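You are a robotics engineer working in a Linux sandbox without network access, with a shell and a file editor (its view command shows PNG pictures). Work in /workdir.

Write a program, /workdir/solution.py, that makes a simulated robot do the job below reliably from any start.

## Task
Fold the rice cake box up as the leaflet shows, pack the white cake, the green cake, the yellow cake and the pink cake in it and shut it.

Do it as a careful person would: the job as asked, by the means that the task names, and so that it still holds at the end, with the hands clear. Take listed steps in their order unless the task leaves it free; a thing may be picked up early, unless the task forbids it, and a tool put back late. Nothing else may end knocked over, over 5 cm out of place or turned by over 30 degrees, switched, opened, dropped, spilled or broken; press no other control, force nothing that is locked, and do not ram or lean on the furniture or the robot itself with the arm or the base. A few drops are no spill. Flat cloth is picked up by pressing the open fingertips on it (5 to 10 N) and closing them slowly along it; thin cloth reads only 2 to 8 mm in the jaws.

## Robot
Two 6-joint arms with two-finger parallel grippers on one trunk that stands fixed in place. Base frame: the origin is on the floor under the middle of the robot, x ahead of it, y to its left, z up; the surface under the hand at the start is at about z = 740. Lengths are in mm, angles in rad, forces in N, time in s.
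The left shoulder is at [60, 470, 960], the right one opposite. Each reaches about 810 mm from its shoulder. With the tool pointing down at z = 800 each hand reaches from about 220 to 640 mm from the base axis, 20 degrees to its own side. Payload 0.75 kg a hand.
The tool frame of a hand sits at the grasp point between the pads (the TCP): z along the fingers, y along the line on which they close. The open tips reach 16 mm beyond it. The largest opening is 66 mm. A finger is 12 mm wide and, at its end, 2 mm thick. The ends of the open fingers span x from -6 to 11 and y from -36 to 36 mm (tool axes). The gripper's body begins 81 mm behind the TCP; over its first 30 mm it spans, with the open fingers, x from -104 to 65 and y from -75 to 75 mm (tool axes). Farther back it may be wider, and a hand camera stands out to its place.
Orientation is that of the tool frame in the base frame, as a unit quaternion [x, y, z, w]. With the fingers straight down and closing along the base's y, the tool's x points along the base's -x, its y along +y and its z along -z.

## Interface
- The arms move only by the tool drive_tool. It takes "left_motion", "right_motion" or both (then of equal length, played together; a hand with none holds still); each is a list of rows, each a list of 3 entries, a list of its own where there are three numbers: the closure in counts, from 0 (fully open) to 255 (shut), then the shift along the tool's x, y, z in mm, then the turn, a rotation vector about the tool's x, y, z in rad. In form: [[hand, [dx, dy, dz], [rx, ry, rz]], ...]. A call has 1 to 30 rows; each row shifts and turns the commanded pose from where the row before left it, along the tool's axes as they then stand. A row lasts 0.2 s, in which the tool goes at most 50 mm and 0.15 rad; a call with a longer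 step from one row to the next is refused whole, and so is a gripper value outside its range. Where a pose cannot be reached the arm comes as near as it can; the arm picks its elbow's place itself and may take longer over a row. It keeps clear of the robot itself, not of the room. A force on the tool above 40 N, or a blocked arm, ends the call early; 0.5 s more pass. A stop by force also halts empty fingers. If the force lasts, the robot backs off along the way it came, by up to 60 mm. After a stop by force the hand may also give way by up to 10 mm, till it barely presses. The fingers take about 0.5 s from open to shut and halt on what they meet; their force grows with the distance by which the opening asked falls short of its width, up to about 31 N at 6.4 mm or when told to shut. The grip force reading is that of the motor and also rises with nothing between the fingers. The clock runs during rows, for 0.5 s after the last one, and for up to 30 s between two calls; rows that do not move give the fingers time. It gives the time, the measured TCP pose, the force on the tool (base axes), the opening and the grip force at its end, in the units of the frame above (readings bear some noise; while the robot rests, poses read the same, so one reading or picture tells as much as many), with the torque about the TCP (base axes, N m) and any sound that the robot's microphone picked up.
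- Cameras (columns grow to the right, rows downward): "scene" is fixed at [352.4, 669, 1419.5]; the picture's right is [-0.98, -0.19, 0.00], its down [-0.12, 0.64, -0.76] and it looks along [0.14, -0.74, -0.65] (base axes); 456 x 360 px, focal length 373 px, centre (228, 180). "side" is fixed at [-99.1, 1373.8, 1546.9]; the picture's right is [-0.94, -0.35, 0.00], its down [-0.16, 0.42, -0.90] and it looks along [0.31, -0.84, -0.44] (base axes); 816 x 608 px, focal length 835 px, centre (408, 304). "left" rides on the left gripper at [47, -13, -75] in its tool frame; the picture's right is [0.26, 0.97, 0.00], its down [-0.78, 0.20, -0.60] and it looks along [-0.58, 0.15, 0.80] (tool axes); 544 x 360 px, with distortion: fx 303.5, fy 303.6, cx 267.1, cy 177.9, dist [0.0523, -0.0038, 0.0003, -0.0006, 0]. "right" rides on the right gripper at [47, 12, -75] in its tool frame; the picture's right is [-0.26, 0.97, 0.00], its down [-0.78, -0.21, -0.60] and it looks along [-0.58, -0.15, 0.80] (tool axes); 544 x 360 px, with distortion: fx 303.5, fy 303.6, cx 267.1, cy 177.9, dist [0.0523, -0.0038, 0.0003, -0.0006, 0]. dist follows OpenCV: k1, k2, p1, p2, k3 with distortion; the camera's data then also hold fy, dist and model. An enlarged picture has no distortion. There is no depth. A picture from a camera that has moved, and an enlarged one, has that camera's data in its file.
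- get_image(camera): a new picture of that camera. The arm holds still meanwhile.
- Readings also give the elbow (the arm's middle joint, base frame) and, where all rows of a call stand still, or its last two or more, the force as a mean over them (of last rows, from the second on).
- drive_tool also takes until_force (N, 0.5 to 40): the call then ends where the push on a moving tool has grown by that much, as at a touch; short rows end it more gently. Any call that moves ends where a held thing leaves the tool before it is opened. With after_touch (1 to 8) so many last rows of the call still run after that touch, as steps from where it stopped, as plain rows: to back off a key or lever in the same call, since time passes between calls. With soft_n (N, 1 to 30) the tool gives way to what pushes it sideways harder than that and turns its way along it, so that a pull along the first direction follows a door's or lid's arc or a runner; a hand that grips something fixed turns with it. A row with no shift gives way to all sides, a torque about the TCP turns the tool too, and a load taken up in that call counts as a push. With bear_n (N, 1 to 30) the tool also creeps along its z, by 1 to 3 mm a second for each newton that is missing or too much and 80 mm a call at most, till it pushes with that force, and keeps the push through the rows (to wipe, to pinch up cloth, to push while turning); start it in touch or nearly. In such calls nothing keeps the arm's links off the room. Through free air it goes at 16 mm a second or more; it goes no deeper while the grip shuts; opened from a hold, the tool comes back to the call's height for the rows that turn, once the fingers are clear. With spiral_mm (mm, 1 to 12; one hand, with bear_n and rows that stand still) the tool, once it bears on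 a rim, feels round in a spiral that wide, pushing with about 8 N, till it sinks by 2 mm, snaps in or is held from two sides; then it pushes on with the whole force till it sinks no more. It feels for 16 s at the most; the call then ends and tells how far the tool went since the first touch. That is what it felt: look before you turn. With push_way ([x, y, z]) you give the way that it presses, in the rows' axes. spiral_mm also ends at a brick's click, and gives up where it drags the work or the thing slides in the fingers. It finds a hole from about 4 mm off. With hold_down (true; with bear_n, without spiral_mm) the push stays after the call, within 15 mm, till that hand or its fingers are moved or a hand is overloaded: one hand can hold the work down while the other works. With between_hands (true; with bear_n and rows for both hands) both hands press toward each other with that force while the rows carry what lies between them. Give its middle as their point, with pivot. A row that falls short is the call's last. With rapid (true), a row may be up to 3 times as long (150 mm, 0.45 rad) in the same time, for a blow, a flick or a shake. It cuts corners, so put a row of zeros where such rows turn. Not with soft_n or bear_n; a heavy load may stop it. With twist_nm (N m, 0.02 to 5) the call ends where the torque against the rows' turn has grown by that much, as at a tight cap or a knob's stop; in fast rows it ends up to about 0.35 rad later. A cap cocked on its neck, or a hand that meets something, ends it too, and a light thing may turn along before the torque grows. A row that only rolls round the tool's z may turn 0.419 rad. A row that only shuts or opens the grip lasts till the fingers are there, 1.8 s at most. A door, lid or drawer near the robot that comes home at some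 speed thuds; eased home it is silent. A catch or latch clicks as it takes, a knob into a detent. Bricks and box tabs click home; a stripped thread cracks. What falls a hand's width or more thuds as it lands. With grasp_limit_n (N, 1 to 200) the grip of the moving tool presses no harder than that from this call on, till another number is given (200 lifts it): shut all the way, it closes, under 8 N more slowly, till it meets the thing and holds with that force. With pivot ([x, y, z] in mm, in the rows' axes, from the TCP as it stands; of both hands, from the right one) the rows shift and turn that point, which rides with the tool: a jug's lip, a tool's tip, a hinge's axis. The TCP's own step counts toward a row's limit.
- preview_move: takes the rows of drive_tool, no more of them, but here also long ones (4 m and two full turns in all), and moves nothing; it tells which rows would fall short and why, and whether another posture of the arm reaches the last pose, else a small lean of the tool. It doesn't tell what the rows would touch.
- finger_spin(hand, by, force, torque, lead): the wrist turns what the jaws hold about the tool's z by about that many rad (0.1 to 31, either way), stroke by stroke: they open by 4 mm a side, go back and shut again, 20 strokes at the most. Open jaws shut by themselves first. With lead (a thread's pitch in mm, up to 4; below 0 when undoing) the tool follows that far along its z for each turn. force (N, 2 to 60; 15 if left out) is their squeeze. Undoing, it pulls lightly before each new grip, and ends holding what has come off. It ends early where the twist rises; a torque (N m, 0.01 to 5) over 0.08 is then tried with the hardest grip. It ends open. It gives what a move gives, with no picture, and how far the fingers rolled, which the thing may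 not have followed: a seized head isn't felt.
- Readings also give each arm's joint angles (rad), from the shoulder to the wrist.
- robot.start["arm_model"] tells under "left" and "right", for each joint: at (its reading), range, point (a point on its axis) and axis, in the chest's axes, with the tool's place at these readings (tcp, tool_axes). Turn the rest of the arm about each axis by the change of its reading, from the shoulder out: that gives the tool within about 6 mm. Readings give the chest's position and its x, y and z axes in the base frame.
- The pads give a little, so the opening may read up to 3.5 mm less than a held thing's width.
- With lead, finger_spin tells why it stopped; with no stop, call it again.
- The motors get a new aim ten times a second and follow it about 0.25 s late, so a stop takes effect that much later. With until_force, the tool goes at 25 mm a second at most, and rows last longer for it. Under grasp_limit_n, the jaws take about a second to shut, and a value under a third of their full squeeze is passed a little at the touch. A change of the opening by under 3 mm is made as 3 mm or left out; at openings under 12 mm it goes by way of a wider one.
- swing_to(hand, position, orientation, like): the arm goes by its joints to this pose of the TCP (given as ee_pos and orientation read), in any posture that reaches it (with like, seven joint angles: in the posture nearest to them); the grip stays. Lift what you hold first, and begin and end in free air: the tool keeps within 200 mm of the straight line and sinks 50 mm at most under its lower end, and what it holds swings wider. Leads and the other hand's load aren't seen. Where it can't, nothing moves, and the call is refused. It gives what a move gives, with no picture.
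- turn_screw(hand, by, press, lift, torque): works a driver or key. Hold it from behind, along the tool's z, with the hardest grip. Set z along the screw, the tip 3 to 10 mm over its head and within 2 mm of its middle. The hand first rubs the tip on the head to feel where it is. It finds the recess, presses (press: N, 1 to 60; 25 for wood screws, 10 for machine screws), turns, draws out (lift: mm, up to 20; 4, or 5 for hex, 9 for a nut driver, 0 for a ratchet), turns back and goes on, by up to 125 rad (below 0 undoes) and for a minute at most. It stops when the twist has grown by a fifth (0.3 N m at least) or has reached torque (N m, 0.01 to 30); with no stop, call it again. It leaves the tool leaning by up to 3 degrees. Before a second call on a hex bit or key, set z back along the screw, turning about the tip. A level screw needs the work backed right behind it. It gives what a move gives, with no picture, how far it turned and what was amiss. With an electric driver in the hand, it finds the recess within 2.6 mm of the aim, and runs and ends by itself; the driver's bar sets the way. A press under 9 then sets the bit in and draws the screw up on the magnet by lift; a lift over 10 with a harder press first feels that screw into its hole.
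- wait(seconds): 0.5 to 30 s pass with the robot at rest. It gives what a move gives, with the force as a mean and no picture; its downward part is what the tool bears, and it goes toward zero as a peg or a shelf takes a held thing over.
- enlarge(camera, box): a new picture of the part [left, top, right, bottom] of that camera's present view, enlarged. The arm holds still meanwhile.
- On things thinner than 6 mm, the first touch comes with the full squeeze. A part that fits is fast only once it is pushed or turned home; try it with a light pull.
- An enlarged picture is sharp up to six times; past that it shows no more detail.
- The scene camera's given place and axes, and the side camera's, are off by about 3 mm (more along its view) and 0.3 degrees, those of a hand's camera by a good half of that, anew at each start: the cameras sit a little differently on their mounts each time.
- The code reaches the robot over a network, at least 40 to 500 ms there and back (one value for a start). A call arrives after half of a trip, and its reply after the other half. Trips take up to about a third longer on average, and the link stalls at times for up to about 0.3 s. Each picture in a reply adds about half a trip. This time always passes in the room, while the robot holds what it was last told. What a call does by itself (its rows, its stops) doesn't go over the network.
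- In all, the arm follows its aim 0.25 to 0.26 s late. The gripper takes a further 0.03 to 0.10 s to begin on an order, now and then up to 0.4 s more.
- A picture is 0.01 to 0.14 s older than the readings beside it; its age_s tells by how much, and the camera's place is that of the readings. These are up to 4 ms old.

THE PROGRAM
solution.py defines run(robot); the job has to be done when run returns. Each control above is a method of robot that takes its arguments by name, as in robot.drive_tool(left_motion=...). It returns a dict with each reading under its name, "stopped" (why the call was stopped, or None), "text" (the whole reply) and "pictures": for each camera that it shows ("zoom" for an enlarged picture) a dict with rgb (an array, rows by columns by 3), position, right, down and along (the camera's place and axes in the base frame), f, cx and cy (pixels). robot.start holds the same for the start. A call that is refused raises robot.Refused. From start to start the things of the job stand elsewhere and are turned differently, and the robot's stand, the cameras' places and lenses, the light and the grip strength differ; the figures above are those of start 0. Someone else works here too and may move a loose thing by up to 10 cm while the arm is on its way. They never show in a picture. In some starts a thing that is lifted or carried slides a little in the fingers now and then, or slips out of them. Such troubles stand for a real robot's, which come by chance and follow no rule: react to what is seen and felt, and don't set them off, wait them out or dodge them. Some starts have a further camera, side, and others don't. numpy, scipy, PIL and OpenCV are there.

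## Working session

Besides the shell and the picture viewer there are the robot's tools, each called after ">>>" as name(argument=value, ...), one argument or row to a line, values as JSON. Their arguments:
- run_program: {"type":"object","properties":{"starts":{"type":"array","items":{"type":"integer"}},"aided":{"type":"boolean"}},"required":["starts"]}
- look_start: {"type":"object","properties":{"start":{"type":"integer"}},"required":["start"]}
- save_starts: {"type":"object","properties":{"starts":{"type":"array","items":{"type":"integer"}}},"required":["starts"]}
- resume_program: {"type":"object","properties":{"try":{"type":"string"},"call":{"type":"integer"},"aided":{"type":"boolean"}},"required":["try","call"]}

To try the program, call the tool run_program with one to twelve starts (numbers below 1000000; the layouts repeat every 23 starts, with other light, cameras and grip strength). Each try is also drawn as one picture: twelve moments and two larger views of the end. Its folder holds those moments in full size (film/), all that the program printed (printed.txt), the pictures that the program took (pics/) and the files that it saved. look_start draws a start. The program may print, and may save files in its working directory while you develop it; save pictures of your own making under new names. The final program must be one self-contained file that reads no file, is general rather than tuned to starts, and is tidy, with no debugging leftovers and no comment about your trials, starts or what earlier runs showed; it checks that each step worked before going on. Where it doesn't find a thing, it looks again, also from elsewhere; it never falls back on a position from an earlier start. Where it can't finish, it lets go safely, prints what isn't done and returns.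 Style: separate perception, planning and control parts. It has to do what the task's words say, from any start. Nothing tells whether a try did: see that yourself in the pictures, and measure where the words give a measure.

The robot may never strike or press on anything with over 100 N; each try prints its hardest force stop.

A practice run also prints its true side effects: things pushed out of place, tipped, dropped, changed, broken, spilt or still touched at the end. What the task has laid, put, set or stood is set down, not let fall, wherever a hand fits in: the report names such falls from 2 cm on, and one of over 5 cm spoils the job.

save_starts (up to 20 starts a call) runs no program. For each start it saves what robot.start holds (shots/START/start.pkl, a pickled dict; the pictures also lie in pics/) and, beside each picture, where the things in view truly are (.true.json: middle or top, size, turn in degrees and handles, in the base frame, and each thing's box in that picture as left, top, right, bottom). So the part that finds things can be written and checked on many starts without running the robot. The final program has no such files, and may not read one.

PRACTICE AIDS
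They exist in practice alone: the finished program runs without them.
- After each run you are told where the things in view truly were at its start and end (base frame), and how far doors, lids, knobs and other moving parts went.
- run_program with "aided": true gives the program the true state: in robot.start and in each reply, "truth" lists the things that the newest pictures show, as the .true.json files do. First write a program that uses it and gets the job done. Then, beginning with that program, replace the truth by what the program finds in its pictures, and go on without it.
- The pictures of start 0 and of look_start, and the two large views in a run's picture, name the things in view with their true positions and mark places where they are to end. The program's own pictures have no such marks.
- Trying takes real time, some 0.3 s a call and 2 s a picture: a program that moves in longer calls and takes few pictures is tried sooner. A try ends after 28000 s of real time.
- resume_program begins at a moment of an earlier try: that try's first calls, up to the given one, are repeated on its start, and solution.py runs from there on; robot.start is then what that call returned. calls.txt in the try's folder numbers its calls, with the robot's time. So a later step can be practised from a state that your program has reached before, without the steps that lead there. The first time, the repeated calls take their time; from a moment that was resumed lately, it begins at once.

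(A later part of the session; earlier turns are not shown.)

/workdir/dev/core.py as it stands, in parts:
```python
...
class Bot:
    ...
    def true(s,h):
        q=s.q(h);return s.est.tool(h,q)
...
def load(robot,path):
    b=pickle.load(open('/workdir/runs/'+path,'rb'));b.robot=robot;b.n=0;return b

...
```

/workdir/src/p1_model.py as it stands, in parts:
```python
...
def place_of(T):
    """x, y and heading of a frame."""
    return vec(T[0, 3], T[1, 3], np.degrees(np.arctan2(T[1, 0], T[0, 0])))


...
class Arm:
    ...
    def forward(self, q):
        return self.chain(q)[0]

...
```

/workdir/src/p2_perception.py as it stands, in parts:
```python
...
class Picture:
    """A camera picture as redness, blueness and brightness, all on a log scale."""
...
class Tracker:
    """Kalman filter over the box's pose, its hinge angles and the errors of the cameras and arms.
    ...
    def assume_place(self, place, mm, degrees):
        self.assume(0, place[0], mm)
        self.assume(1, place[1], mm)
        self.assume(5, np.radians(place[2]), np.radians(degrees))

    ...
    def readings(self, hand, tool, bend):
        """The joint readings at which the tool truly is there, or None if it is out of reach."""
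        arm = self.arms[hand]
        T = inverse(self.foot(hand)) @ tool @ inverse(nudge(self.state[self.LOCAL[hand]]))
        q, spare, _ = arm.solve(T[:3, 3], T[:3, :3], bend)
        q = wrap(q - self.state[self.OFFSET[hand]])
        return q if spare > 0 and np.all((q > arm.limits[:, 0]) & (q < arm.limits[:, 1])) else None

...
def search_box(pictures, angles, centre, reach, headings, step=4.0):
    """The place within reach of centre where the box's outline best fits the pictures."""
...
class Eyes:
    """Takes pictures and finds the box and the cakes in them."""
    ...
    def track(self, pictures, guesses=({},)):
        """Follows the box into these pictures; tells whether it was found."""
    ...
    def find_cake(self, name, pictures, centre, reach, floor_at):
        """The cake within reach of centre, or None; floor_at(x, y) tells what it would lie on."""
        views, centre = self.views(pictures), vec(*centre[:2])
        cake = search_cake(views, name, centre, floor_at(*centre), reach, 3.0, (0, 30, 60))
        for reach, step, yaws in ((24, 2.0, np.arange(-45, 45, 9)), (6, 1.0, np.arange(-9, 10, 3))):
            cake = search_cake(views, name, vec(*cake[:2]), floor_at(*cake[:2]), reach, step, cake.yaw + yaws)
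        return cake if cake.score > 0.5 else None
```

```bash
cd /workdir; sed -n 250,461p dev/steps.py; cat solution.py
```

```text
    b.drive(fstep=8,turn=.149,**{h:[(p+3*UP,R,g,0),(p+25*UP,),(p+60*UP+10*c.o,c.R(10),0)]})
def squeeze(b,h,name,target=165,lmax=45,N=13,S=9):
    r=CREASES[name][2];t0=b.est.angles()[name];d=min(42,58-r*cosd(t0));c=over(b,h,name,d,0,max(62,r*sind(t0)+25));a=c.H-d*c.o+1.5*UP;mid=a+33*c.o
    L=next((l for l in range(15,lmax) if clamp_angle(r,d,l)>=target),lmax);ge=clamp_gap(r,d,L)
    pose=lambda l,g,grip,n=N:(a+g/2*c.e(l),c.R(l),grip,wrench(-n*UP,-g/2*c.e(l)))
    b.drive(learn=.8,step=15,**{h:[(mid+(r*sind(t0)+10)*UP,c.R(0))]});b.drive(learn=.8,step=15,**{h:[(mid+6*UP,)]})
    b.drive(step=4,fstep=4,**{h:[(mid,),pose(0,66,0)]})
    g1=d+r*cosd(t0);ls=np.linspace(0,1,15)[1:];gs=np.interp(ls,(0,.15,.5,1),(66,g1,g1*.8,ge))
    b.drive(turn=.1,grasp_limit_n=S,hold=1,**{h:[pose(L*min(1,k/.65),g,closure(g),np.interp(k,(.2,.65),(N,8))) for k,g in zip(ls,gs)]});fingers(b,h,f'd={d:.0f} L={L} ge={ge:.0f}')
    b.arm[h].grip=255;b.drive(hold=2,**{h:[(None,)]});fingers(b,h,'clamp')
    b.look('side',at=tf(inv(b.est.box()),c.H),half=90,fit=False)
    g=b.r[h+'_finger_gap']
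    b.drive(turn=.149,fstep=8,grasp_limit_n=200,**{h:[pose(L*(1-k),g+(66-g)*k,closure(g+(66-g)*k),6) for k in np.linspace(0,1,8)[1:]]+[(mid+4*UP+2*c.o,c.R(0),0,0),(mid+(r+20)*UP+6*c.o,)]})
def pry4(b,h,name,N=24,S=18,top=36,rows=2,l0=-3.1,k0=.4,wait=1):
    r=CREASES[name][2];d=min(66-r-6,18);c=over(b,h,name,d,l0);a=c.H-d*c.o+1.5*UP;mid=a+33*c.e(l0)
    b.drive(learn=.8,**{h:[(mid+12*UP,c.R(l0))]});b.drive(learn=.8,**{h:[(mid+8*UP,)]})
    gap=lambda l:c.r*np.sqrt(1-((3+d*sind(l))/c.r)**2)+d*cosd(l)
    pose=lambda l,g,n=N,k=1:(a+gap(l)/2*c.e(l),c.R(l),g,wrench(-n*UP,-k*gap(l)/2*c.e(l)))
    b.drive(step=4,fstep=5,**{h:[(mid,),(mid,None,None,wrench(-N*UP,-13*c.o))]})
    b.arm[h].grip=255;b.drive(hold=2,grasp_limit_n=8,**{h:[pose(l0,255,N,k0)]});g0=b.r[h+'_finger_gap']
    if g0>r:
        b.drive(turn=.45,step=100,fstep=30,grasp_limit_n=S,rapid=rows<5,**{h:[pose(l0,255,N,k0)]*wait+[pose(l,255,np.interp(l,(15,top),(N,12))) for l in np.linspace(l0,top,rows+1)[1:]]})
    log(f'{name} N={N} S={S} rows={rows} gap0 {g0} ({gap(l0):.0f}) end',b.r[h+'_finger_gap'],f'({gap(top):.0f})',b.r[h+'_grip_force'])
    p,R=b.tip(h),b.true(h)[:3,:3];g=b.arm[h].grip=closure(b.r[h+'_finger_gap']+3)
    b.drive(fstep=8,turn=.149,**{h:[(p+3*UP,R,g,0),(p+25*UP,),(p+60*UP+10*c.o,c.R(10),0)]})
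def pry5(b,h,name,N=24,top=36,rows=5,l0=-3.1,k0=.4,over0=5,over1=11):
    r=CREASES[name][2];d=min(66-r-6,18);c=over(b,h,name,d,l0);a=c.H-d*c.o+1.5*UP;mid=a+33*c.e(l0)
    b.drive(learn=.8,**{h:[(mid+12*UP,c.R(l0))]});b.drive(learn=.8,**{h:[(mid+8*UP,)]})
    gap=lambda l:c.r*np.sqrt(1-((3+d*sind(l))/c.r)**2)+d*cosd(l)
    pose=lambda l,g,n=N,k=1:(a+gap(l)/2*c.e(l),c.R(l),g,wrench(-n*UP,-k*gap(l)/2*c.e(l)))
    b.drive(step=4,fstep=5,**{h:[(mid,),(mid,None,None,wrench(-N*UP,-13*c.o))]})
    b.arm[h].grip=255;b.drive(hold=2,grasp_limit_n=8,**{h:[pose(l0,255,N,k0)]});g0=b.r[h+'_finger_gap']
    if g0>r:
        G=lambda l:closure(g0+gap(l)-gap(l0)-np.interp(l,(l0,top),(over0,over1)));b.arm[h].grip=G(l0)
        b.drive(turn=.45,step=100,fstep=30,grasp_limit_n=200,rapid=rows<5,**{h:[pose(l0,G(l0),N,k0)]+[pose(l,G(l),np.interp(l,(15,top),(N,16))) for l in np.linspace(l0,top,rows+1)[1:]]})
        log(f'{name} N={N} rows={rows} gap0 {g0} ({gap(l0):.0f}) end',b.r[h+'_finger_gap'],f'(asked {66*(1-G(top)/255):.0f})',b.r[h+'_grip_force']);fingers(b,h)
        b.look('side',at=tf(inv(b.est.box()),c.H),half=70,fit=False)
    p,R=b.tip(h),b.true(h)[:3,:3];g=b.arm[h].grip=closure(b.r[h+'_finger_gap']+3)
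    b.drive(fstep=8,turn=.149,**{h:[(p+3*UP,R,g,0),(p+25*UP,),(p+60*UP+10*c.o,c.R(10),0)]})
def seat(b,h,name,d,N=20,l0=-3.1,k0=.4):
    c=over(b,h,name,d,l0);a=c.H-d*c.o+1.5*UP;mid=a+33*c.e(l0)
    b.drive(learn=.8,**{h:[(mid+max(12,c.r*sind(b.est.angles()[name])+8)*UP,c.R(l0))]});b.drive(learn=.8,**{h:[(mid+8*UP,)]})
    b.drive(step=4,fstep=5,**{h:[(mid,),(mid,None,None,wrench(-N*UP,-13*c.o))]})
    pose=lambda l,gap,g=255,n=N,k=k0:(a+gap/2*c.e(l),c.R(l),g,wrench(-n*UP,-k*gap/2*c.e(l)))
    return c,pose
def lift_off(b,h,c):
    p,R=b.tip(h),b.true(h)[:3,:3];g=b.arm[h].grip=closure(b.r[h+'_finger_gap']+4)
    b.drive(fstep=8,turn=.149,**{h:[(p+3*UP,R,g,0),(p+12*UP,R,0),(p+60*UP+5*c.o,c.R(5),0)]})
def rest_of(t): return max(0,.62*(t-17))
def bend(b,h,name,target,L=35):
    """one stroke: a finger anchors beside the crease, the other raises the panel"""
    r=CREASES[name][2];t0=b.est.angles()[name];flat=t0<8
    d=min(13,59-r) if flat else min(r+2,61-r*cosd(t0));l0=-3.1 if t0<12 else 0
    c=over(b,h,name,d,l0,max(62,r*sind(t0)+28));t0=b.est.angles()[name]
    if not flat: d=min(r+2,61-r*cosd(t0))
    a=c.H-d*c.o+1.5*UP;mid=a+33*c.e(l0);out=c.o*np.clip(d-10,0,10);top=max(r*sind(t0),4);gap=lambda:b.r[h+'_finger_gap']
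    pose=lambda l,g,grip,n,k=1:(a+g/2*c.e(l),c.R(l),grip,wrench(-n*UP,-k*g/2*c.e(l)))
    b.drive(learn=.8,**{h:[(mid+out+(top+10)*UP,c.R(l0))]});b.drive(learn=.8,step=15,**{h:[(mid+out+max(top-12,8)*UP,),(mid+8*UP,)]})
    N=23 if t0<45 else 16;k=.4 if l0<0 else 1
    b.drive(step=4,fstep=5,**{h:[(mid,),pose(l0,66,0,N,k)]});fingers(b,h,f'{name} {t0:.0f} seated d={d:.0f}')
    L=next((l for l in range(24,L) if clamp_angle(r,d,l)>=target+6),L)
    t1=min(target,clamp_angle(r,d,L));ge=(d*sind(t1)+1.5*cosd(t1)+1.5)/sind(t1-L)
    span=d+r*cosd(t0);l=l0;ask=span-7
    b.arm[h].grip=closure(ask);b.drive(hold=4,grasp_limit_n=7,**{h:[pose(l,span-1,closure(ask),N,k)]});g0=gap();trace=[(round(l),g0,b.r[h+'_grip_force'])];peak=t0
    s=r*sind(t0)-3-span*sind(l0)
    for i in range(16):
        g=gap();loose=g-ask<2.5
        if t0<12 and loose: break
        if l>=L and (t0<12 or not loose or ask<=ge): break
        peak=l+np.degrees(np.arcsin(min(1,(s+d*sind(l)+1.5)/r)))
        l=min(L,l+(5 if l<8 and t0<12 else 7));ask=max(ge-1,min(ask-3.2,g-8))
        N+=np.clip(22-b.r[h+'_wrist_force'][2],-8,0)
        b.arm[h].grip=closure(ask);res=b.drive(turn=.149,fstep=9,grasp_limit_n=7 if g>g0-14 else 12,**{h:[(None,),pose(l,ask if loose else g-1,closure(ask),N)]})
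        trace.append((round(l),gap(),b.r[h+'_grip_force'],round(b.r[h+'_wrist_force'][2])))
        if res['stopped'] and 'held thing' not in res['stopped']: break
    g=gap();log(trace);fingers(b,h,f'ge={ge:.0f}')
    if t0>=12 and g<g0-12:
        x,z=g*cosd(l)-d,1.5+g*sind(l);tip=np.degrees(np.arctan2(z,x)+np.arcsin(min(1,1.5/np.hypot(x,z))))
        peak=min(tip,t1) if tip>94.5+l else l+4.5+np.degrees(np.arccos(np.clip((g-d*cosd(l))/r,-1,1)))
    b.look('scene',at=tf(inv(b.est.box()),c.H),half=110,fit=False)
    W=[pose(l*(1-k),g+(66-g)*k,closure(g+(66-g)*k),6) for k in np.linspace(0,1,7)[1:]]
    b.drive(turn=.149,fstep=12,grasp_limit_n=200,**{h:W+[(mid+5*UP+2*c.o,c.R(0),0,0),(mid+out+(r+20)*UP,)]})
    b.est.set_angle(name,max(t0,rest_of(peak)),8);b.est.loosen(5,2);b.look(h,'scene',half=260,at=(80,0,0),tag=f'peak {peak:.0f}')
    return b.est.angles()[name]
class Bender:
    def __init__(s,b,h,name):
        s.b,s.h,s.name=b,h,name;r=s.r=CREASES[name][2];t0=b.est.angles()[name]
        reach=lambda t:min(16,60-r) if t<8 else min(r+2,61-r*cosd(t))
        s.c=c=over(b,h,name,reach(t0),0,max(62,r*sind(t0)+28));t0=b.est.angles()[name];d=s.d=reach(t0)
        s.a=c.H-d*c.o+1.5*UP;s.l0=-3.1 if t0<30 else 0;mid=s.a+33*c.e(s.l0);s.out=c.o*np.clip(d-10,0,10);top=max(r*sind(t0),4)
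        b.drive(learn=.8,**{h:[(mid+s.out+(top+10)*UP,c.R(s.l0))]});b.drive(learn=.8,step=15,**{h:[(mid+s.out+max(top-12,8)*UP,),(mid+8*UP,)]})
        s.N=23 if t0<45 else 16;b.drive(step=4,fstep=5,**{h:[(mid,),s.pose(s.l0,66,66)]});fingers(b,h,f'{name} {t0:.0f} seated d={d:.0f}')
    def gap(s): return s.b.r[s.h+'_finger_gap']
    def pose(s,l,g,ask,n=None):
        k=.4 if l<0 else 1;return (s.a+g/2*s.c.e(l),s.c.R(l),closure(ask),wrench(-(s.N if n is None else n)*UP,-k*g/2*s.c.e(l)))
    def stroke(s,t0,S=9,L=36,rows=6):
        b,h,r,d=s.b,s.h,s.r,s.d;span=d+r*cosd(t0);ask=span-8;up=r*sind(t0)-3-span*sind(s.l0)
        model=lambda l:d*cosd(l)+np.sqrt(r*r-(up+1.5+d*sind(l))**2)
        b.arm[h].grip=closure(ask);b.drive(hold=4,grasp_limit_n=S,**{h:[s.pose(s.l0,span-1,ask)]});g0=s.gap();f0=b.r[h+'_grip_force']
        b.drive(turn=.149,fstep=9,**{h:[s.pose(l,g0+model(l)-model(s.l0),ask-3.3*i,np.interp(l,(15,L),(s.N,18))) for i,l in enumerate(np.linspace(s.l0,L,rows+1)[1:],1)]})
        held=s.gap()>g0+model(L)-model(s.l0)-4
        log(f'stroke from {t0:.0f} S={S} rows={rows}: gap {g0} ({span:.0f}) f {f0} -> {s.gap()} ({g0+model(L)-model(s.l0):.0f}) f',b.r[h+'_grip_force'],'Fz',b.r[h+'_wrist_force'][2],'held' if held else 'gone')
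        s.l=L;return held
    def back(s,n=8):
        b,h=s.b,s.h;g=s.gap();W=[s.pose(s.l,g,g+4,n)]+[s.pose(s.l+(s.l0-s.l)*k,g+(66-g)*max(0,min(1,k*1.3-.2)),g+4+(62-g)*min(1,k*1.3),n) for k in np.linspace(0,1,7)[1:]]
        b.arm[h].grip=closure(g);b.drive(turn=.149,fstep=20,**{h:W})
    def again(s): s.back();s.b.drive(fstep=6,**{s.h:[s.pose(s.l0,66,66)]})
    def leave(s):
        b,h=s.b,s.h;mid=s.a+33*s.c.o;s.back(0);b.drive(**{h:[(mid+5*UP+2*s.c.o,s.c.R(0),0,0),(mid+s.out+(s.r+20)*UP,)]})
class Stroke(Bender):
    def span(s,t): return s.d+s.r*cosd(t)
    def push(s,l,g,ask,S,n=None,wait=1,**k):
        b,h=s.b,s.h;b.arm[h].grip=closure(ask);b.drive(turn=.149,fstep=12,grasp_limit_n=S,**{h:[(None,)]*wait+[s.pose(l,g,ask,n)]},**k);s.l=l
        s.trace.append((round(l),s.gap(),b.r[h+'_grip_force'],round(b.r[h+'_wrist_force'][2])))
    def pry(s,S,steps,flat):
        """from flat; true when the edge stayed on the finger"""
        b,h=s.b,s.h;s.trace=[];ask=s.span(0)-5
        for l in ((-4,-3,-2.2,-1.5) if flat else (-3.1,-2,-1)):
            ask-=3.3;s.push(l,s.span(0)+1,ask,S,wait=0,hold=4 if not s.trace else 2,keep=flat)
            if s.gap()<s.span(0)+1.5: break
        for l in steps:
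            g=s.gap();ask-=3.3;s.push(l,g-.7,ask,S if l==steps[0] else 7,np.interp(l,(15,36),(s.N,18)),wait=2*(l>steps[0]))
            if b.r[h+'_grip_force']<1.5 and s.gap()<g-3.5: log('slipped',S,s.trace);return False
        log('held',S,s.trace);return True
    def fold(s,t0,target,L=38):
        b,h,r,d=s.b,s.h,s.r,s.d;s.trace=[];L=next((l for l in range(26,L) if clamp_angle(r,d,l)>=target+6),L)
        t1=min(target,clamp_angle(r,d,L));ge=(d*sind(t1)+1.5*cosd(t1)+1.5)/sind(t1-L);ask=s.span(t0)-7
        s.push(s.l0,s.span(t0)-3*(t0>40),ask,7,wait=0,hold=3);g0=s.gap();stalled=0
        for i in range(14):
            g=s.gap();loose=g-ask<2.5;l=min(L,s.l+9);ask=max(ge-1.5,min(ask-3.3,g-9));s.N+=np.clip(22-b.r[h+'_wrist_force'][2],-6,0)
            s.push(l,ask if loose else g-2,ask,7 if g>g0-16 else 13)
            stalled=stalled+1 if l>=L and g-s.gap()<1.5 else 0
            if l>=L and (s.gap()<ge+.5 or stalled>=2): break
        g=s.gap();x,z=g*cosd(l)-d,1.5+g*sind(l);tip=np.degrees(np.arctan2(z,x)+np.arcsin(min(1,1.5/np.hypot(x,z))))
        peak=min(tip,clamp_angle(r,d,l)) if tip>94.5+l else l+4.5+np.degrees(np.arccos(np.clip((g-d*cosd(l))/r,-1,1)))
        log(f'ge {ge:.0f} peak {peak:.0f}',s.trace);return peak
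    def leave(s):
        b,h,c=s.b,s.h,s.c;g=s.gap();P=lambda l,g,ask,z:(s.a+g/2*c.e(l)+z*UP,c.R(l),closure(ask),0)
        b.arm[h].grip=closure(g);W=[P(s.l,g,g+4,3)]+[P(s.l*(1-k),g+(66-g)*k,g+4+(62-g)*min(1,k*1.2),5) for k in np.linspace(0,1,6)[1:]]
        b.drive(turn=.149,fstep=20,grasp_limit_n=200,**{h:W+[(s.a+33*c.o+s.out+(s.r+22)*UP,)]})
VARIANTS=[(12,(22,30,38)),(14,(22,30,38)),(11,(12,22,30,38)),(16,(24,31,38))]
def stand(b,h,name,want,target,v0=0):
    e=b.est
    for i in range(8):
        t0=e.angles()[name]
        if t0>=want: return True
        B=Stroke(b,h,name);t0=e.angles()[name]
        if t0<10: peak=50 if (B.pry(*VARIANTS[(v0+i)%4],True) if t0<2.5 else B.pry(7,(11,21,30,38),False)) else 20
        else: peak=B.fold(t0,target)
        B.leave();e.set_angle(name,max(t0,rest_of(peak)),8);e.loosen(6,2);b.look(h,'scene',half=260,at=(80,0,0))
SLOTS={'white':(30,33),'green':(-27,33),'yellow':(30,-33),'pink':(-27,-33)}
def pack(b,name,centre,yaw,pitch=22,S=3):
    h='right';slot=b.W(*SLOTS[name],3);u=b.D(1,0,0);hd=np.degrees(np.arctan2(u[1],u[0]));yaw=(yaw-hd+45+10)%90-45-10+hd
    def R(deg): f=A(cosd(deg),sind(deg),0);return frame(f*sind(pitch)-UP*cosd(pitch),np.cross(UP,f))
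    p=A(centre[0],centre[1],752+13)
    travel(b,lift=20,right=(p+110*UP,R(yaw),0));b.drive(learn=.8,right=[(p+35*UP,)]);b.look(h,fit=False);b.drive(step=12,learn=.6,right=[(p,)])
    b.arm[h].grip=255;b.drive(hold=7,grasp_limit_n=S,right=[(None,)]);log(name,'gap',b.r['right_finger_gap'],b.r['right_grip_force'])
    b.drive(step=20,right=[(p+75*UP,)]);q=slot+15*UP
    travel(b,lift=10,learn=.7,right=(q+62*UP,R(hd),None));b.look(h,'scene',half=150,fit=False);log('gap',b.r['right_finger_gap'],b.r['right_grip_force'])
    b.drive(step=15,learn=.6,right=[(q+10*UP,)]);b.drive(step=5,right=[(q,)]);b.show(h,'placed')
    b.arm[h].grip=closure(b.r['right_finger_gap']+7);b.drive(hold=2,right=[(None,)]);b.drive(step=15,right=[(q+15*UP,),(q+75*UP,)])
def lid_frame(b,back,lid):
    return panel_poses(b.est.box(),dict(back=back,lid=lid))['lid']
def raise_lid(b,h='left',top=92,down=62):
    f=b.est.angles()['flap'];c=crease(b,h,'flap')
    travel(b,lift=15,**{h:(c.H+68*c.e(f),c.R(f-90),closure(40))});b.drive(learn=.8,**{h:[(c.H+50*c.e(f),)]});b.drive(step=15,learn=.6,**{h:[(c.H+22*c.e(f),)]})
    b.arm[h].grip=255;b.drive(hold=2,grasp_limit_n=200,**{h:[(None,)]});fingers(b,h,'flap pinched')
    G=inv(lid_frame(b,0,0))@pose4(c.R(f-90),c.H+22*c.e(f))
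    def at(a): T=lid_frame(b,a*.85,a*.15)@G;return (T[:3,3],T[:3,:3])
    b.drive(step=25,**{h:[at(a) for a in np.linspace(0,top,13)[1:]]});b.look('scene',half=230,at=(60,0,80),fit=False)
    b.drive(step=25,**{h:[at(a) for a in np.linspace(top,down,5)[1:]]});p,R=b.aim(h)
    b.arm[h].grip=0;b.drive(hold=2,**{h:[(None,)]});b.drive(**{h:[(p-50*R[:,2],)]})
class FrontGrasp(Grasp):
    def __init__(s,b,v=10,h='left'):
        s.b=b;s.h=h;c=Crease(b,(-78.3,v),(-1,0),49.3);c.flip=1 if np.cross(radial(b,h,c.H),c.o)[2]>0 else -1;R=c.R(0)
        travel(b,lift=15,**{h:(c.H+85*UP,R,closure(44))});b.drive(learn=.8,**{h:[(c.H+60*UP,)]});b.drive(step=15,learn=.6,**{h:[(c.H+26*UP,)]})
        b.arm[h].grip=255;b.drive(hold=2,grasp_limit_n=200,**{h:[(None,)]});fingers(b,h,'pinched')
        s.G=inv(b.est.box())@pose4(R,c.H+26*UP)
    def tipped(s,deg):
        B=s.b.est.box()@about(A(0,0,0,0,np.radians(max(deg-92,0)),0),A(81.5+49.2*0+49.2,0,0))@about(A(0,0,0,0,np.radians(min(deg,92)),0),A(81.5,0,1.5))
        return s.at(B)
    def tip_back(s,top=97,N=4):
        b,h=s.b,s.h;P=lambda a,n:(*s.tipped(a),None,-n*UP)
        b.drive(turn=.12,hold=1,**{h:[P(a,N) for a in np.linspace(0,45,7)[1:]]});b.look('scene',half=200,at=(60,0,60),fit=False)
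        b.drive(turn=.12,hold=1,**{h:[P(a,N) for a in np.linspace(45,top,9)[1:]]});b.show(h,'tipped');b.look('scene',half=200,at=(60,0,60),fit=False)
        b.drive(turn=.149,hold=1,**{h:[P(a,N*a/top) for a in np.linspace(top,0,13)[1:]]})
def lid_point(back,lid,r,out=1.5):
    t=back+lid;return A(81.5+49.2*cosd(back)+r*cosd(t)+out*sind(t),1.5+49.2*sind(back)+r*sind(t)-out*cosd(t))
def flap_point(lid,f,d):
    t=90+lid+f;return lid_point(90,lid,152.8,0)+A(d*cosd(t)+1.5*sind(t),d*sind(t)-1.5*cosd(t))
def shut(b,p=50,gamma=25,pr=30):
    n=b.D(-sind(p),0,cosd(p));z=b.D(-cosd(p),0,-sind(p))*cosd(gamma)-b.D(0,1,0)*sind(gamma);RL=frame(z,-n)
    L=lambda q,g=66,F=0:(b.W(q[0],0,q[1])-n*g/2,RL,closure(g),-F*UP)
    RR=frame(b.D(cosd(pr),0,-sind(pr)),b.D(0,1,0));Rr=lambda q,F=0:(b.W(q[0],0,q[1]),RR,0,-F*UP)
    see=lambda *c:b.look(*c,half=190,at=(20,0,70),fit=False)
    corner=lambda t:lid_point(t,0,152.8)-28*A(cosd(p+24),sind(p+24));t0=b.est.angles()['back']
    travel(b,lift=20,left=L(corner(t0)+A(40,90))[:3],right=Rr((-110,100))[:3])
    b.drive(learn=.8,left=[L(corner(t0)+A(28,0))],right=[Rr((-98,38))]);b.drive(learn=.5,step=10,right=[Rr((-87,36))]);see('scene')
    b.drive(step=18,left=[L(corner(t)) for t in np.linspace(t0,75,5)]+[L(lid_point(68,22,120))]);see('side')
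    b.drive(step=15,left=[L(lid_point(70,22,44))]);see('side')
    if b.drive(step=8,left=[L(lid_point(*a)) for a in((82,26,44),(90,32,45),(91,45,48))])['stopped']: return
    see('side')
    if b.drive(step=6,hold=1,left=[L(lid_point(*a)) for a in((91,55,52),(91,62,53))])['stopped']: return
    fingers(b,'left');see('side','right')
    b.mark();lid=truth_ang(b).get('lid',62);f=truth_ang(b).get('flap',72)
    b.drive(step=15,learn=.6,right=[Rr((-98,50)),Rr(flap_point(lid,f,25)+A(-30,0)),Rr(flap_point(lid,f,25)+A(-8,6))]);see('side')
    b.drive(step=6,hold=1,right=[Rr(flap_point(lid+k*4,f+k*(110-f),25)) for k in(0,.5,1)]);fingers(b,'right');see('side')
    b.drive(step=5,hold=1,right=[Rr(flap_point(l,a,d)) for l,a,d in((72,108,24),(79,103,17))],left=[L(lid_point(90,l,r)) for l,r in((70,52),(78,50))]);fingers(b,'right');see('side')
    b.drive(step=5,hold=1,right=[Rr((-85,66)),Rr((-100,75))],left=[L(lid_point(90,l,r),66,1) for l,r in((82,50),(84,50))]);see('side')
    b.drive(step=15,learn=.6,right=[Rr((-80,100)),Rr((-50,85))]);b.drive(step=6,hold=1,right=[Rr((-50,55),2)]);fingers(b,'right');see('side')
    b.drive(step=15,left=[L(lid_point(90,84,50)+A(25,25)),L(lid_point(90,84,50)+A(100,120))]);b.drive(step=15,right=[Rr((-55,80)),Rr((-120,150))]);see('scene','side')
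    b.call('wait',seconds=20);see('side')
import sys; sys.path.insert(0,'/workdir/dev')
from steps import *
def run(robot):
    b=load(robot,'052_start1/state68.pkl');b.est.set_angle('back',31,3)
    shut(b)
```

```bash
cd /workdir; cat dev/boxm.py | sed -n 1,200p | grep -n "TRUTH\|def truth_state" ; sed -n '/^TRUTH/,$p' dev/boxm.py | head -40; python3 -c "
import pickle,json
s=pickle.load(open('shots/0/start.pkl','rb'))
print([k for k in s]); print({k:list(v) for k,v in s['pictures'].items()})
import glob
print(glob.glob('shots/0/**',recursive=True))
t=json.load(open(glob.glob('shots/0/pics/*scene.true.json')[0]))
print(json.dumps(t)[:2500])
"
```

```text
24:TRUTH={'front':'front wall','top':'wall top','inner':'inner wall','back':'back wall','lid':'lid','flap':'lid flap','sideL':'left side','sideR':'right side','fearL':'left front ear','fearR':'right front ear','bearL':'left back ear','bearR':'right back ear','wingL':'left lid wing','wingR':'right lid wing'}
95:def truth_state(things):
97:    ang={n:T['rice cake box '+t]['now'] for n,t in TRUTH.items() if 'rice cake box '+t in T}
TRUTH={'front':'front wall','top':'wall top','inner':'inner wall','back':'back wall','lid':'lid','flap':'lid flap','sideL':'left side','sideR':'right side','fearL':'left front ear','fearR':'right front ear','bearL':'left back ear','bearR':'right back ear','wingL':'left lid wing','wingR':'right lid wing'}
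def rotv(v): return cv2.Rodrigues(np.asarray(v,float))[0]
def pose4(R,p):
    T=np.eye(4);T[:3,:3]=R;T[:3,3]=p;return T
def box_T(x,y,deg,z=740.): return pose4(rotv([0,0,np.radians(deg)]),[x,y,z])
def tf(T,p): return np.asarray(p,float)@T[:3,:3].T+T[:3,3]
def panel_poses(T,ang):
    out={'base':T}
    for n in JOINTS:
        p=PANELS[n];R=rotv(p['axis']*np.radians(ang.get(n,0.)))
        out[n]=out[p['parent']]@pose4(R,p['pivot']-R@p['pivot'])
    return out
def chain(n):
    c=[]
    while n!='base': c.append(n);n=PANELS[n]['parent']
    return c
def inside(poly,q):
    a=poly;b=np.roll(poly,-1,0);x=q[:,0:1];y=q[:,1:2]
    dy=b[:,1]-a[:,1];dy=np.where(np.abs(dy)<1e-9,1e-9,dy)
    return (((a[:,1]>y)!=(b[:,1]>y))&(x<a[:,0]+(y-a[:,1])*(b[:,0]-a[:,0])/dy)).sum(1)%2==1
def _samples(step=5.):
    S=[]
    for k,n in enumerate(NAMES):
        poly=PANELS[n]['poly'];area=np.sum(poly[:,0]*np.roll(poly[:,1],-1)-poly[:,1]*np.roll(poly[:,0],-1))
        for i in range(len(poly)):
            if i in PANELS[n]['inner']: continue
            a,b=poly[i],poly[(i+1)%len(poly)];L=np.linalg.norm(b-a)
            if L<6: continue
            t=(b-a)/L;o=np.sign(area)*np.array([t[1],-t[0]]);m=max(1,int(L/step))
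            for j in range(m): S.append([k,*(a+t*(1.5+(L-3)*(j+.5)/m)),*t,*o])
    return np.array(S)
SAMPLES=_samples()
class Cam:
    def __init__(s,pic):
        s.rgb=pic['rgb'];s.f=pic['f'];s.fy=pic.get('fy',pic['f']);s.cx=pic['cx'];s.cy=pic['cy'];s.dist=np.array(pic.get('dist',[0]*5),float)
        R=np.column_stack([pic['right'],pic['down'],pic['along']]);u,_,vt=np.linalg.svd(R)
        s.T=pose4(u@vt,pic['position']);s.T0=s.T.copy()
    def project(s,P,T=None):
        T=s.T if T is None else T
        q=(np.asarray(P,float)-T[:3,3])@T[:3,:3];z=np.maximum(q[...,2],1e-3);x=q[...,0]/z;y=q[...,1]/z
['stopped', 'text', 'time_s', 'left_ee_pos', 'left_orientation', 'left_wrist_force', 'left_ft_torque', 'left_finger_gap', 'left_grip_force', 'left_joint angles', 'left_elbow', 'right_ee_pos', 'right_orientation', 'right_wrist_force', 'right_ft_torque', 'right_finger_gap', 'right_grip_force', 'right_joint angles', 'right_elbow', 'chest position', 'chest axes', 'pictures', 'arm_model']
{'scene': ['position', 'right', 'down', 'along', 'f', 'cx', 'cy', 'age_s', 'rgb'], 'right': ['position', 'right', 'down', 'along', 'f', 'cx', 'cy', 'fy', 'dist', 'model', 'age_s', 'rgb'], 'left': ['position', 'right', 'down', 'along', 'f', 'cx', 'cy', 'fy', 'dist', 'model', 'age_s', 'rgb'], 'side': ['position', 'right', 'down', 'along', 'f', 'cx', 'cy', 'age_s', 'rgb']}
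['shots/0/', 'shots/0/start.pkl', 'shots/0/pics', 'shots/0/pics/000_scene.png', 'shots/0/pics/000_left.json', 'shots/0/pics/000_left.png', 'shots/0/pics/000_side.true.json', 'shots/0/pics/000_scene.json', 'shots/0/pics/000_scene.true.json', 'shots/0/pics/000_right.true.json', 'shots/0/pics/000_right.png', 'shots/0/pics/000_left.true.json', 'shots/0/pics/000_side.json', 'shots/0/pics/000_right.json', 'shots/0/pics/000_side.png']
{"time_s": 0.0, "things": [{"name": "rice cake box", "centre": [314.0, 114.0, 741.0], "size": [173.0, 163.0, 3.0], "yaw": -113.0, "tilt": 0, "foot_top_z": [740.0, 743.0], "box": [238, 213, 336, 295]}, {"name": "white cake", "centre": [425.0, -285.0, 767.0], "size": [50.0, 48.0, 30.0], "yaw": 56.0, "tilt": 0, "foot_top_z": [752.0, 782.0], "box": [251, 129, 273, 148]}, {"name": "rice cake box inside", "top": [315.0, 113.0, 743.0], "size": [146.0, 126.0], "yaw": -113.0}, {"name": "green cake", "centre": [476.0, -204.0, 767.0], "size": [50.0, 48.0, 30.0], "yaw": 64.0, "tilt": 0, "foot_top_z": [752.0, 782.0], "box": [230, 142, 252, 162]}, {"name": "yellow cake", "centre": [344.0, -234.0, 767.0], "size": [50.0, 48.0, 30.0], "yaw": 52.0, "tilt": 0, "foot_top_z": [752.0, 782.0], "box": [276, 142, 294, 160]}, {"name": "pink cake", "centre": [395.0, -153.0, 767.0], "size": [50.0, 48.0, 30.0], "yaw": 60.0, "tilt": 0, "foot_top_z": [752.0, 782.0], "box": [255, 155, 279, 177]}, {"name": "rice cake box back wall", "centre": [412.0, 72.0, 741.0], "moves": "turns", "axis": [-0.39, -0.92, 0.0], "pivot": [389.0, 82.0, 741.0], "now": -0.0, "shut_open": [90.0, 0.0], "box": [220, 205, 275, 259]}, {"name": "rice cake box right side", "centre": [270.0, 12.0, 741.0], "moves": "turns", "axis": [-0.92, 0.39, 0.0], "pivot": [280.0, 34.0, 741.0], "now": 0.0, "shut_open": [90.0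, 0.0], "box": [276, 202, 343, 240]}, {"name": "rice cake box right back ear", "centre": [367.0, -30.0, 741.0], "handles": [[388.0, -34.0, 741.0]], "moves": "turns", "axis": [-0.39, -0.92, 0.0], "pivot": [342.0, -20.0, 741.0], "now": 0.0, "shut_open": [90.0, 0.0], "box": [258, 196, 284, 212]}, {"name": "cake board", "centre": [410.0, -219.0, 746.0], "size": [220.0, 220.0, 12.0], "yaw": 58.0, "tilt": 0, "foot_top_z": [740.0, 752.0], "box": [212, 127, 315, 193]}, {"name": "rice cake box left side", "centre": [357.0, 216.0, 741.0], "moves": "turns", "axis": [0.92, -0.39, 0.0], "pivot": [348.0, 193.0, 741.0], "now": 0.0, "shut_open": [90.0, 0.0], "box": [227, 259, 303, 312]}, {"name": "rice cake box front wall", "centre": [216.0, 156.0, 741.0], "moves": "turns", "axis": [0.39, 0.92, 0.0], "pivot": [239.0, 146.0, 741.0], "now": -0.0, "shut_open": [90.0, 0.0], "box": [305, 241, 353, 308]}, {"name": "rice cake box left back ear", "centre": [455.0, 174.0, 741.0], "handles": [[470.0, 157.0, 741.0]], "moves": "turns", "axis": [-0.39, -0.92, 0.0], "pivot": [430.0, 186.0, 741.0], "now": 0.0, "shut_open": [90.0, 0.0], "box":
```

```bash
cd /workdir; sed -n 95,102p dev/boxm.py; mkdir -p t; cat > dev/build.sh <<'E'
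#!/bin/bash
cd /workdir; cat src/p[1-9]_*.py > dev/program.py
E
chmod +x dev/build.sh; dev/build.sh
cat > dev/t_perc.py <<'E'
import sys,pickle,json,glob,time
sys.path.insert(0,'/workdir/dev')
from program import *
def truth(n):
    T={}
    for f in glob.glob(f'/workdir/shots/{n}/pics/*.true.json'):
        for t in json.load(open(f))['things']: T[t['name']]=t
    return T
class FakeLink:
    def __init__(s,st): s.reading=st
    def joints(s,h): return np.array(s.reading[h+'_joint angles'])[JOINTS]
if __name__=='__main__':
  for n in map(int,sys.argv[1:]):
    st=pickle.load(open(f'/workdir/shots/{n}/start.pkl','rb'));T=truth(n)
    arms={h:Arm(st['arm_model'][h],np.array(st['chest position'])) for h in HANDS}
    link=FakeLink(st);tr=Tracker(arms);eyes=Eyes(link,tr)
    err=[]
    for h in HANDS:
        q=link.joints(h);F=arms[h].forward(q);q2=tr.readings(h,F,1)
        err+=[np.abs(q2-q).max().round(4),np.linalg.norm(F[:3,3]-st[h+'_ee_pos']).round(1)]
    t0=time.time();pics=list(eyes.fixed.values())
    p=search_box(pics,{},vec(380,120),250,np.arange(-180,180,4.));t1=time.time()
    b=T['rice cake box'];tp=vec(*b['centre'][:2],(b['yaw']+270)%360-180)
    tr.assume_place(p,6,2);f=tr.fit(pics);ok=eyes.track(pics);t2=time.time()
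    print(n,list(eyes.fixed),err,'search',(p-tp).round(),f'{t1-t0:.1f}s fit {ok} {f.agree:.0f}/{f.seen:.0f}',(place_of(tr.box)-tp).round(1),f'{t2-t1:.1f}s')
E
python3 dev/t_perc.py 0 1 2 3
```

```text
def truth_state(things):
    T={t['name']:t for t in things};b=T['rice cake box']
    ang={n:T['rice cake box '+t]['now'] for n,t in TRUTH.items() if 'rice cake box '+t in T}
    return b['centre'],b['yaw']+90,b['tilt'],ang
def features(rgb):
    f=cv2.GaussianBlur(rgb.astype('f4'),(0,0),.7)+12
    L=np.log(f);return np.dstack([L[...,0]-L[...,1],np.log(f.mean(2))]).astype('f4')
def fit_flat(cam,T,ang={},ranges=(40,24,12,6,4,3)):
0 ['scene', 'side'] [np.float64(0.0009), np.float64(0.8), np.float64(0.001), np.float64(0.3)] search [ 6. -6. -1.] 3.8s fit True 438/524 [ 2.7 -8.2  0.1] 0.7s
1 ['scene', 'side'] [np.float64(0.0009), np.float64(0.4), np.float64(0.0009), np.float64(0.5)] search [ 5.  7. -1.] 3.8s fit True 464/572 [ 1.3  0.7 -0.2] 0.7s
2 ['scene', 'side'] [np.float64(0.0011), np.float64(0.3), np.float64(0.0009), np.float64(0.7)] search [-1.  2. -1.] 3.9s fit True 480/558 [-0.5 -0.9  0.5] 0.7s
3 ['scene', 'side'] [np.float64(0.0008), np.float64(0.1), np.float64(0.0009), np.float64(0.3)] search [-3.  6. -2.] 3.8s fit True 448/536 [-1.3  0.2 -0.1] 0.7s
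```

```bash
cd /workdir; cat > dev/t_perc2.py <<'E'
from t_perc import *
for n in map(int,sys.argv[1:]):
    st=pickle.load(open(f'/workdir/shots/{n}/start.pkl','rb'));T=truth(n)
    arms={h:Arm(st['arm_model'][h],np.array(st['chest position'])) for h in HANDS}
    link=FakeLink(st);tr=Tracker(arms);eyes=Eyes(link,tr)
    pics=list(eyes.fixed.values())
    p=search_box(pics,{},vec(380,120),250,np.arange(-180,180,5.),5.)
    b=T['rice cake box'];tp=vec(*b['centre'][:2],(b['yaw']+270)%360-180)
    tr.assume_place(p,6,2);f=tr.fit(pics);ok=eyes.track(pics)
    s=f'{n} {len(pics)} {(p-tp).round()} {ok} {f.agree:.0f}/{f.seen:.0f} {(place_of(tr.box)-tp).round(1)}'
    hp=[]
    for h in HANDS:
        P=Picture(h,st['pictures'][h],link.joints(h));f=tr.fit([P]);ok=eyes.track([P]);hp.append(P);s+=f' {h[0]} {ok:d} {f.agree:.0f}/{f.seen:.0f}'
    t0=time.time()
    for c in CAKES:
        k=eyes.find_cake(c,pics,vec(430,-170),250,lambda x,y:752.);t=T.get(c+' cake')
        s+=' | none' if k is None else ' | ?' if t is None else f" | {np.hypot(k.x-t['centre'][0],k.y-t['centre'][1]):.0f} {(k.yaw-t['yaw']+45)%90-45:.0f} {k.score:.2f}"
    print(s,f'{time.time()-t0:.1f}',flush=True)
E
(python3 dev/t_perc2.py $(seq 0 19) > t/a.txt & python3 dev/t_perc2.py $(seq 20 39) > t/b.txt; wait); cat t/a.txt t/b.txt
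```

```text
0 2 [ 6. -4. -2.] True 438/524 [ 2.6 -7.8  0.1] l 1 150/154 r 0 14/15 | none | 15 23 0.59 | 9 -10 0.85 | 18 9 0.58 0.6
1 2 [1. 0. 1.] True 465/572 [-0.3 -0.9 -0.2] l 1 201/204 r 0 16/17 | 24 -6 0.56 | 0 -2 0.76 | 8 1 0.76 | 13 -4 0.62 0.8
2 2 [-1.  2. -1.] True 480/558 [-0.5 -0.9  0.5] l 1 119/126 r 1 26/26 | 7 2 0.76 | 3 -3 0.81 | 1 0 0.81 | 4 1 0.83 0.7
3 2 [-1.  3. -2.] True 446/536 [-0.8 -0.3 -0.1] l 1 146/148 r 0 0/0 | 1 1 0.90 | 1 2 0.83 | 1 2 0.87 | 1 3 0.91 0.6
4 2 [ 0.  5. -2.] True 308/568 [ 0.9  0.7 -0. ] l 1 200/203 r 0 18/24 | 54 -42 0.50 | 11 -2 0.78 | 4 -2 0.81 | 16 -7 0.60 0.6
5 2 [-1. -1.  2.] True 490/568 [ 0.7 -3.2 -0.2] l 1 184/187 r 0 0/0 | 27 -2 0.57 | 10 -10 0.79 | 9 -1 0.83 | 23 -3 0.59 0.7
6 2 [ 2.  2. -1.] True 484/587 [-1.7 -0.2  0.1] l 1 144/147 r 0 24/26 | 2 1 0.57 | 1 -1 0.80 | 1 -7 0.87 | 2 0 0.90 0.7
7 2 [ 3. 17.  0.] True 468/575 [ 1.6  8.9 -0.1] l 1 128/140 r 0 23/34 | 9 2 0.80 | 7 0 0.88 | 6 3 0.82 | 7 1 0.90 0.6
8 2 [-2. -3.  2.] True 444/533 [-0.5 -0.6  0. ] l 1 154/156 r 0 20/24 | 5 5 0.59 | 2 3 0.79 | 4 0 0.82 | 2 1 0.91 0.7
9 2 [1. 0. 3.] True 426/526 [-1.   2.   0.8] l 1 126/133 r 0 9/9 | 3 -4 0.87 | 3 -6 0.75 | 3 0 0.86 | 3 -2 0.86 0.6
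10 2 [ 0. -5.  0.] True 556/590 [ 0.6 -0.9  0.1] l 1 154/156 r 0 0/0 | none | 9 -4 0.73 | 2 -19 0.74 | none 0.6
11 2 [-1.  3. -1.] True 448/561 [-1.2 -0.2 -0.4] l 1 124/140 r 1 28/28 | 18 -8 0.55 | 7 -7 0.54 | 4 2 0.86 | 10 -6 0.78 0.7
12 2 [9. 8. 1.] True 526/566 [3.2 0.5 0.4] l 1 185/192 r 0 0/0 | 267 27 0.59 | 5 4 0.74 | 4 4 0.83 | 4 2 0.72 0.7
13 2 [ 6. -4.  0.] True 447/584 [ 3.4 -0.2 -0.4] l 1 152/155 r 0 0/0 | 17 13 0.51 | 4 5 0.86 | 1 2 0.86 | none 0.6
14 2 [ 0.  0. -2.] True 456/583 [ 2.1 -2.1 -0.4] l 1 144/146 r 0 0/0 | 4 -8 0.64 | 4 -4 0.83 | 4 -1 0.85 | 2 -6 0.88 0.9
15 2 [0. 0. 0.] True 411/497 [ 0.5  0.9 -0. ] l 1 142/144 r 0 21/21 | 6 34 0.59 | 1 -1 0.80 | 2 -1 0.85 | 0 6 0.86 1.0
16 2 [15. 18.  2.] True 469/572 [ 1.9  3.5 -0.4] l 1 160/174 r 0 0/0 | 5 -4 0.67 | 5 3 0.76 | 5 0 0.88 | 3 -2 0.82 0.7
17 2 [-4.  6.  0.] True 517/582 [-0.7  1.4 -0.1] l 1 162/163 r 0 0/0 | 3 14 0.76 | 2 3 0.86 | 1 3 0.82 | 3 4 0.86 0.6
18 2 [ 2.  0. -1.] True 384/469 [-2.  -1.7  0.1] l 1 97/104 r 0 0/30 | 15 24 0.51 | 17 4 0.53 | 18 -2 0.93 | 14 11 0.69 0.7
19 2 [4. 2. 1.] True 442/553 [0.3 0.9 0.5] l 1 128/156 r 0 17/20 | 2 -3 0.83 | 3 2 0.77 | 2 1 0.84 | 4 3 0.82 0.7
20 2 [-2.  4. -2.] True 472/570 [ 0.5  0.  -0.7] l 1 133/144 r 0 16/27 | 3 1 0.68 | 2 2 0.79 | 2 -4 0.87 | 1 0 0.86 0.7
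21 2 [-2.  5.  0.] True 440/544 [-1.1  0.8  0.1] l 1 144/144 r 0 0/0 | 18 1 0.50 | none | 3 2 0.89 | 8 -6 0.78 0.7
22 2 [ 0.  1. -1.] True 488/580 [-1.6 -2.9  0.3] l 1 145/149 r 0 23/25 | 2 -7 0.74 | 3 0 0.69 | 1 0 0.82 | 5 -2 0.74 0.6
23 2 [ 6.  6. -2.] True 442/570 [2.  2.7 0.1] l 1 146/167 r 0 14/35 | 9 -5 0.69 | 5 -1 0.70 | 3 5 0.85 | 5 0 0.84 0.7
24 2 [1. 0. 1.] True 470/560 [-1.4 -0.5 -0.1] l 1 143/151 r 0 20/23 | 2 3 0.87 | 1 4 0.76 | 5 1 0.79 | 4 2 0.86 0.6
25 2 [-1.  2. -1.] True 497/576 [-1.  -0.4  0.5] l 1 176/180 r 0 17/17 | 21 -7 0.65 | 1 -3 0.73 | 1 0 0.82 | 6 -2 0.68 0.8
26 2 [-1. -7. -2.] True 420/556 [-0.4 -1.9  0. ] l 1 130/138 r 0 0/0 | 2 1 0.66 | 1 2 0.80 | 3 -1 0.88 | 2 6 0.85 0.9
27 2 [ 5. 10. -2.] True 558/570 [ 3.   4.3 -0.1] l 1 211/214 r 0 20/20 | 11 3 0.56 | 4 4 0.67 | 4 4 0.86 | 5 -1 0.69 0.7
28 2 [ 4. -2.  2.] True 504/563 [ 3.4  0.4 -0.3] l 1 152/156 r 0 20/21 | 4 -2 0.61 | 3 -1 0.86 | 3 -1 0.86 | 3 -3 0.89 0.7
29 2 [ 2.  2. -1.] True 489/574 [-1.8 -0.6 -0. ] l 1 187/190 r 0 24/24 | 2 -2 0.60 | 1 2 0.85 | 1 -4 0.86 | 0 3 0.91 0.6
30 2 [3. 2. 0.] True 460/576 [ 1.9 -0.7 -0.1] l 1 149/152 r 0 0/0 | 20 -2 0.59 | 4 -1 0.83 | 3 2 0.89 | 4 0 0.88 1.0
31 2 [-2. -3.  2.] True 478/580 [-1.3 -1.8  0. ] l 1 138/142 r 0 16/26 | 6 2 0.72 | 4 3 0.78 | 5 0 0.85 | 7 4 0.77 0.6
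32 2 [ 1.  5. -2.] True 424/538 [3.2 1.7 0.3] l 1 131/140 r 0 0/0 | 1 -1 0.93 | 3 -3 0.84 | 2 0 0.81 | 3 -2 0.92 0.6
33 2 [ 0. -5.  0.] True 563/581 [ 1.4 -5.3 -0.1] l 1 186/190 r 0 0/0 | none | 9 -1 0.70 | 7 -13 0.77 | 18 9 0.53 0.9
34 2 [-1.  3. -1.] True 438/540 [-0.1  0.9 -0.4] l 1 125/131 r 1 32/34 | 17 22 0.60 | 1 2 0.77 | 0 -1 0.87 | 1 3 0.65 0.9
35 2 [4. 9. 1.] True 548/568 [2.2 4.4 0.5] l 1 180/221 r 0 16/38 | 18 -3 0.53 | 7 1 0.72 | 3 1 0.81 | 4 -1 0.64 0.8
36 2 [-4.  6.  0.] True 468/586 [-2.4  1.5 -0.5] l 1 150/156 r 0 23/32 | 1 4 0.69 | 2 2 0.82 | 2 2 0.82 | 4 0 0.77 1.1
37 2 [ 0.  5. -2.] True 482/590 [ 0.7  0.9 -0.4] l 1 149/166 r 0 0/0 | 2 1 0.84 | 1 2 0.84 | 1 -1 0.87 | none 1.1
38 2 [0. 0. 0.] True 421/542 [-1.1 -0.3 -0.1] l 1 142/142 r 0 21/22 | 5 1 0.88 | 6 2 0.81 | 10 -1 0.88 | 5 6 0.87 1.0
39 2 [ 5. -2.  2.] True 400/562 [ 3.  -0.2 -0.2] l 1 140/146 r 0 0/0 | 7 2 0.82 | 5 3 0.77 | 5 0 0.84 | 5 7 0.88 1.1
```

```bash
cd /workdir; grep -h "STOP\|>>" runs/*/log.txt | sed 's/[0-9]\+/N/g' | sort | uniq -c | sort -rn | head -20; python3 - <<'E'
import json,glob
seen={}
for n in range(23):
    T={}
    for f in glob.glob(f'/workdir/shots/{n}/pics/*.true.json'):
        for t in json.load(open(f))['things']: T[t['name']]=t
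    for k,t in T.items():
        if 'cake' in k: continue
        seen.setdefault(k,[]).append((n,t.get('centre',t.get('top')),t.get('size'),t.get('yaw')))
for k,v in seen.items(): print(k,len(v),v[:3])
E
```

```text
     14 STOP N stopped in row N (left hand): the force on the tool passed its limit at N N (the readings are from after the stop); the commanded pose is now the measured one
      2 STOP N stopped in row N (right hand): the held thing left the tool; the commanded pose is now the measured one
      1 STOP N stopped in row N (left hand): the held thing left the tool; the commanded pose is now the measured one
      1 STOP N stopped in row N (left hand): the force on the tool passed its limit at N N (the readings are from after the stop) (hand on the robot's body); the commanded pose is now the measured one
      1    >> N heard: click, click
```

```bash
cd /workdir; cat dev/mont.py; python3 dev/mont.py 3 480 shots/{1,5,10,12,16,20}/pics/000_side.png
```

```text
import sys
from PIL import Image, ImageDraw
import os
def mont(fs,cols=3,w=None,out='/tmp/m.png'):
    ims=[Image.open(f).convert('RGB') for f in fs]
    w=w or ims[0].size[0]
    ims=[m.resize((w,int(m.size[1]*w/m.size[0])),Image.LANCZOS) for m in ims]
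    h=max(m.size[1] for m in ims)
    rows=(len(ims)+cols-1)//cols
    W=Image.new('RGB',(w*min(cols,len(ims)),h*rows))
    for i,m in enumerate(ims):
        d=ImageDraw.Draw(m); t=os.path.basename(fs[i])[:-4]; d.rectangle([0,0,7*len(t),12],fill='black'); d.text((1,0),t,fill='yellow')
        W.paste(m,((i%cols)*w,(i//cols)*h))
    W.save(out)
if __name__=='__main__':
    mont(sys.argv[3:],int(sys.argv[1]),int(sys.argv[2]))
```

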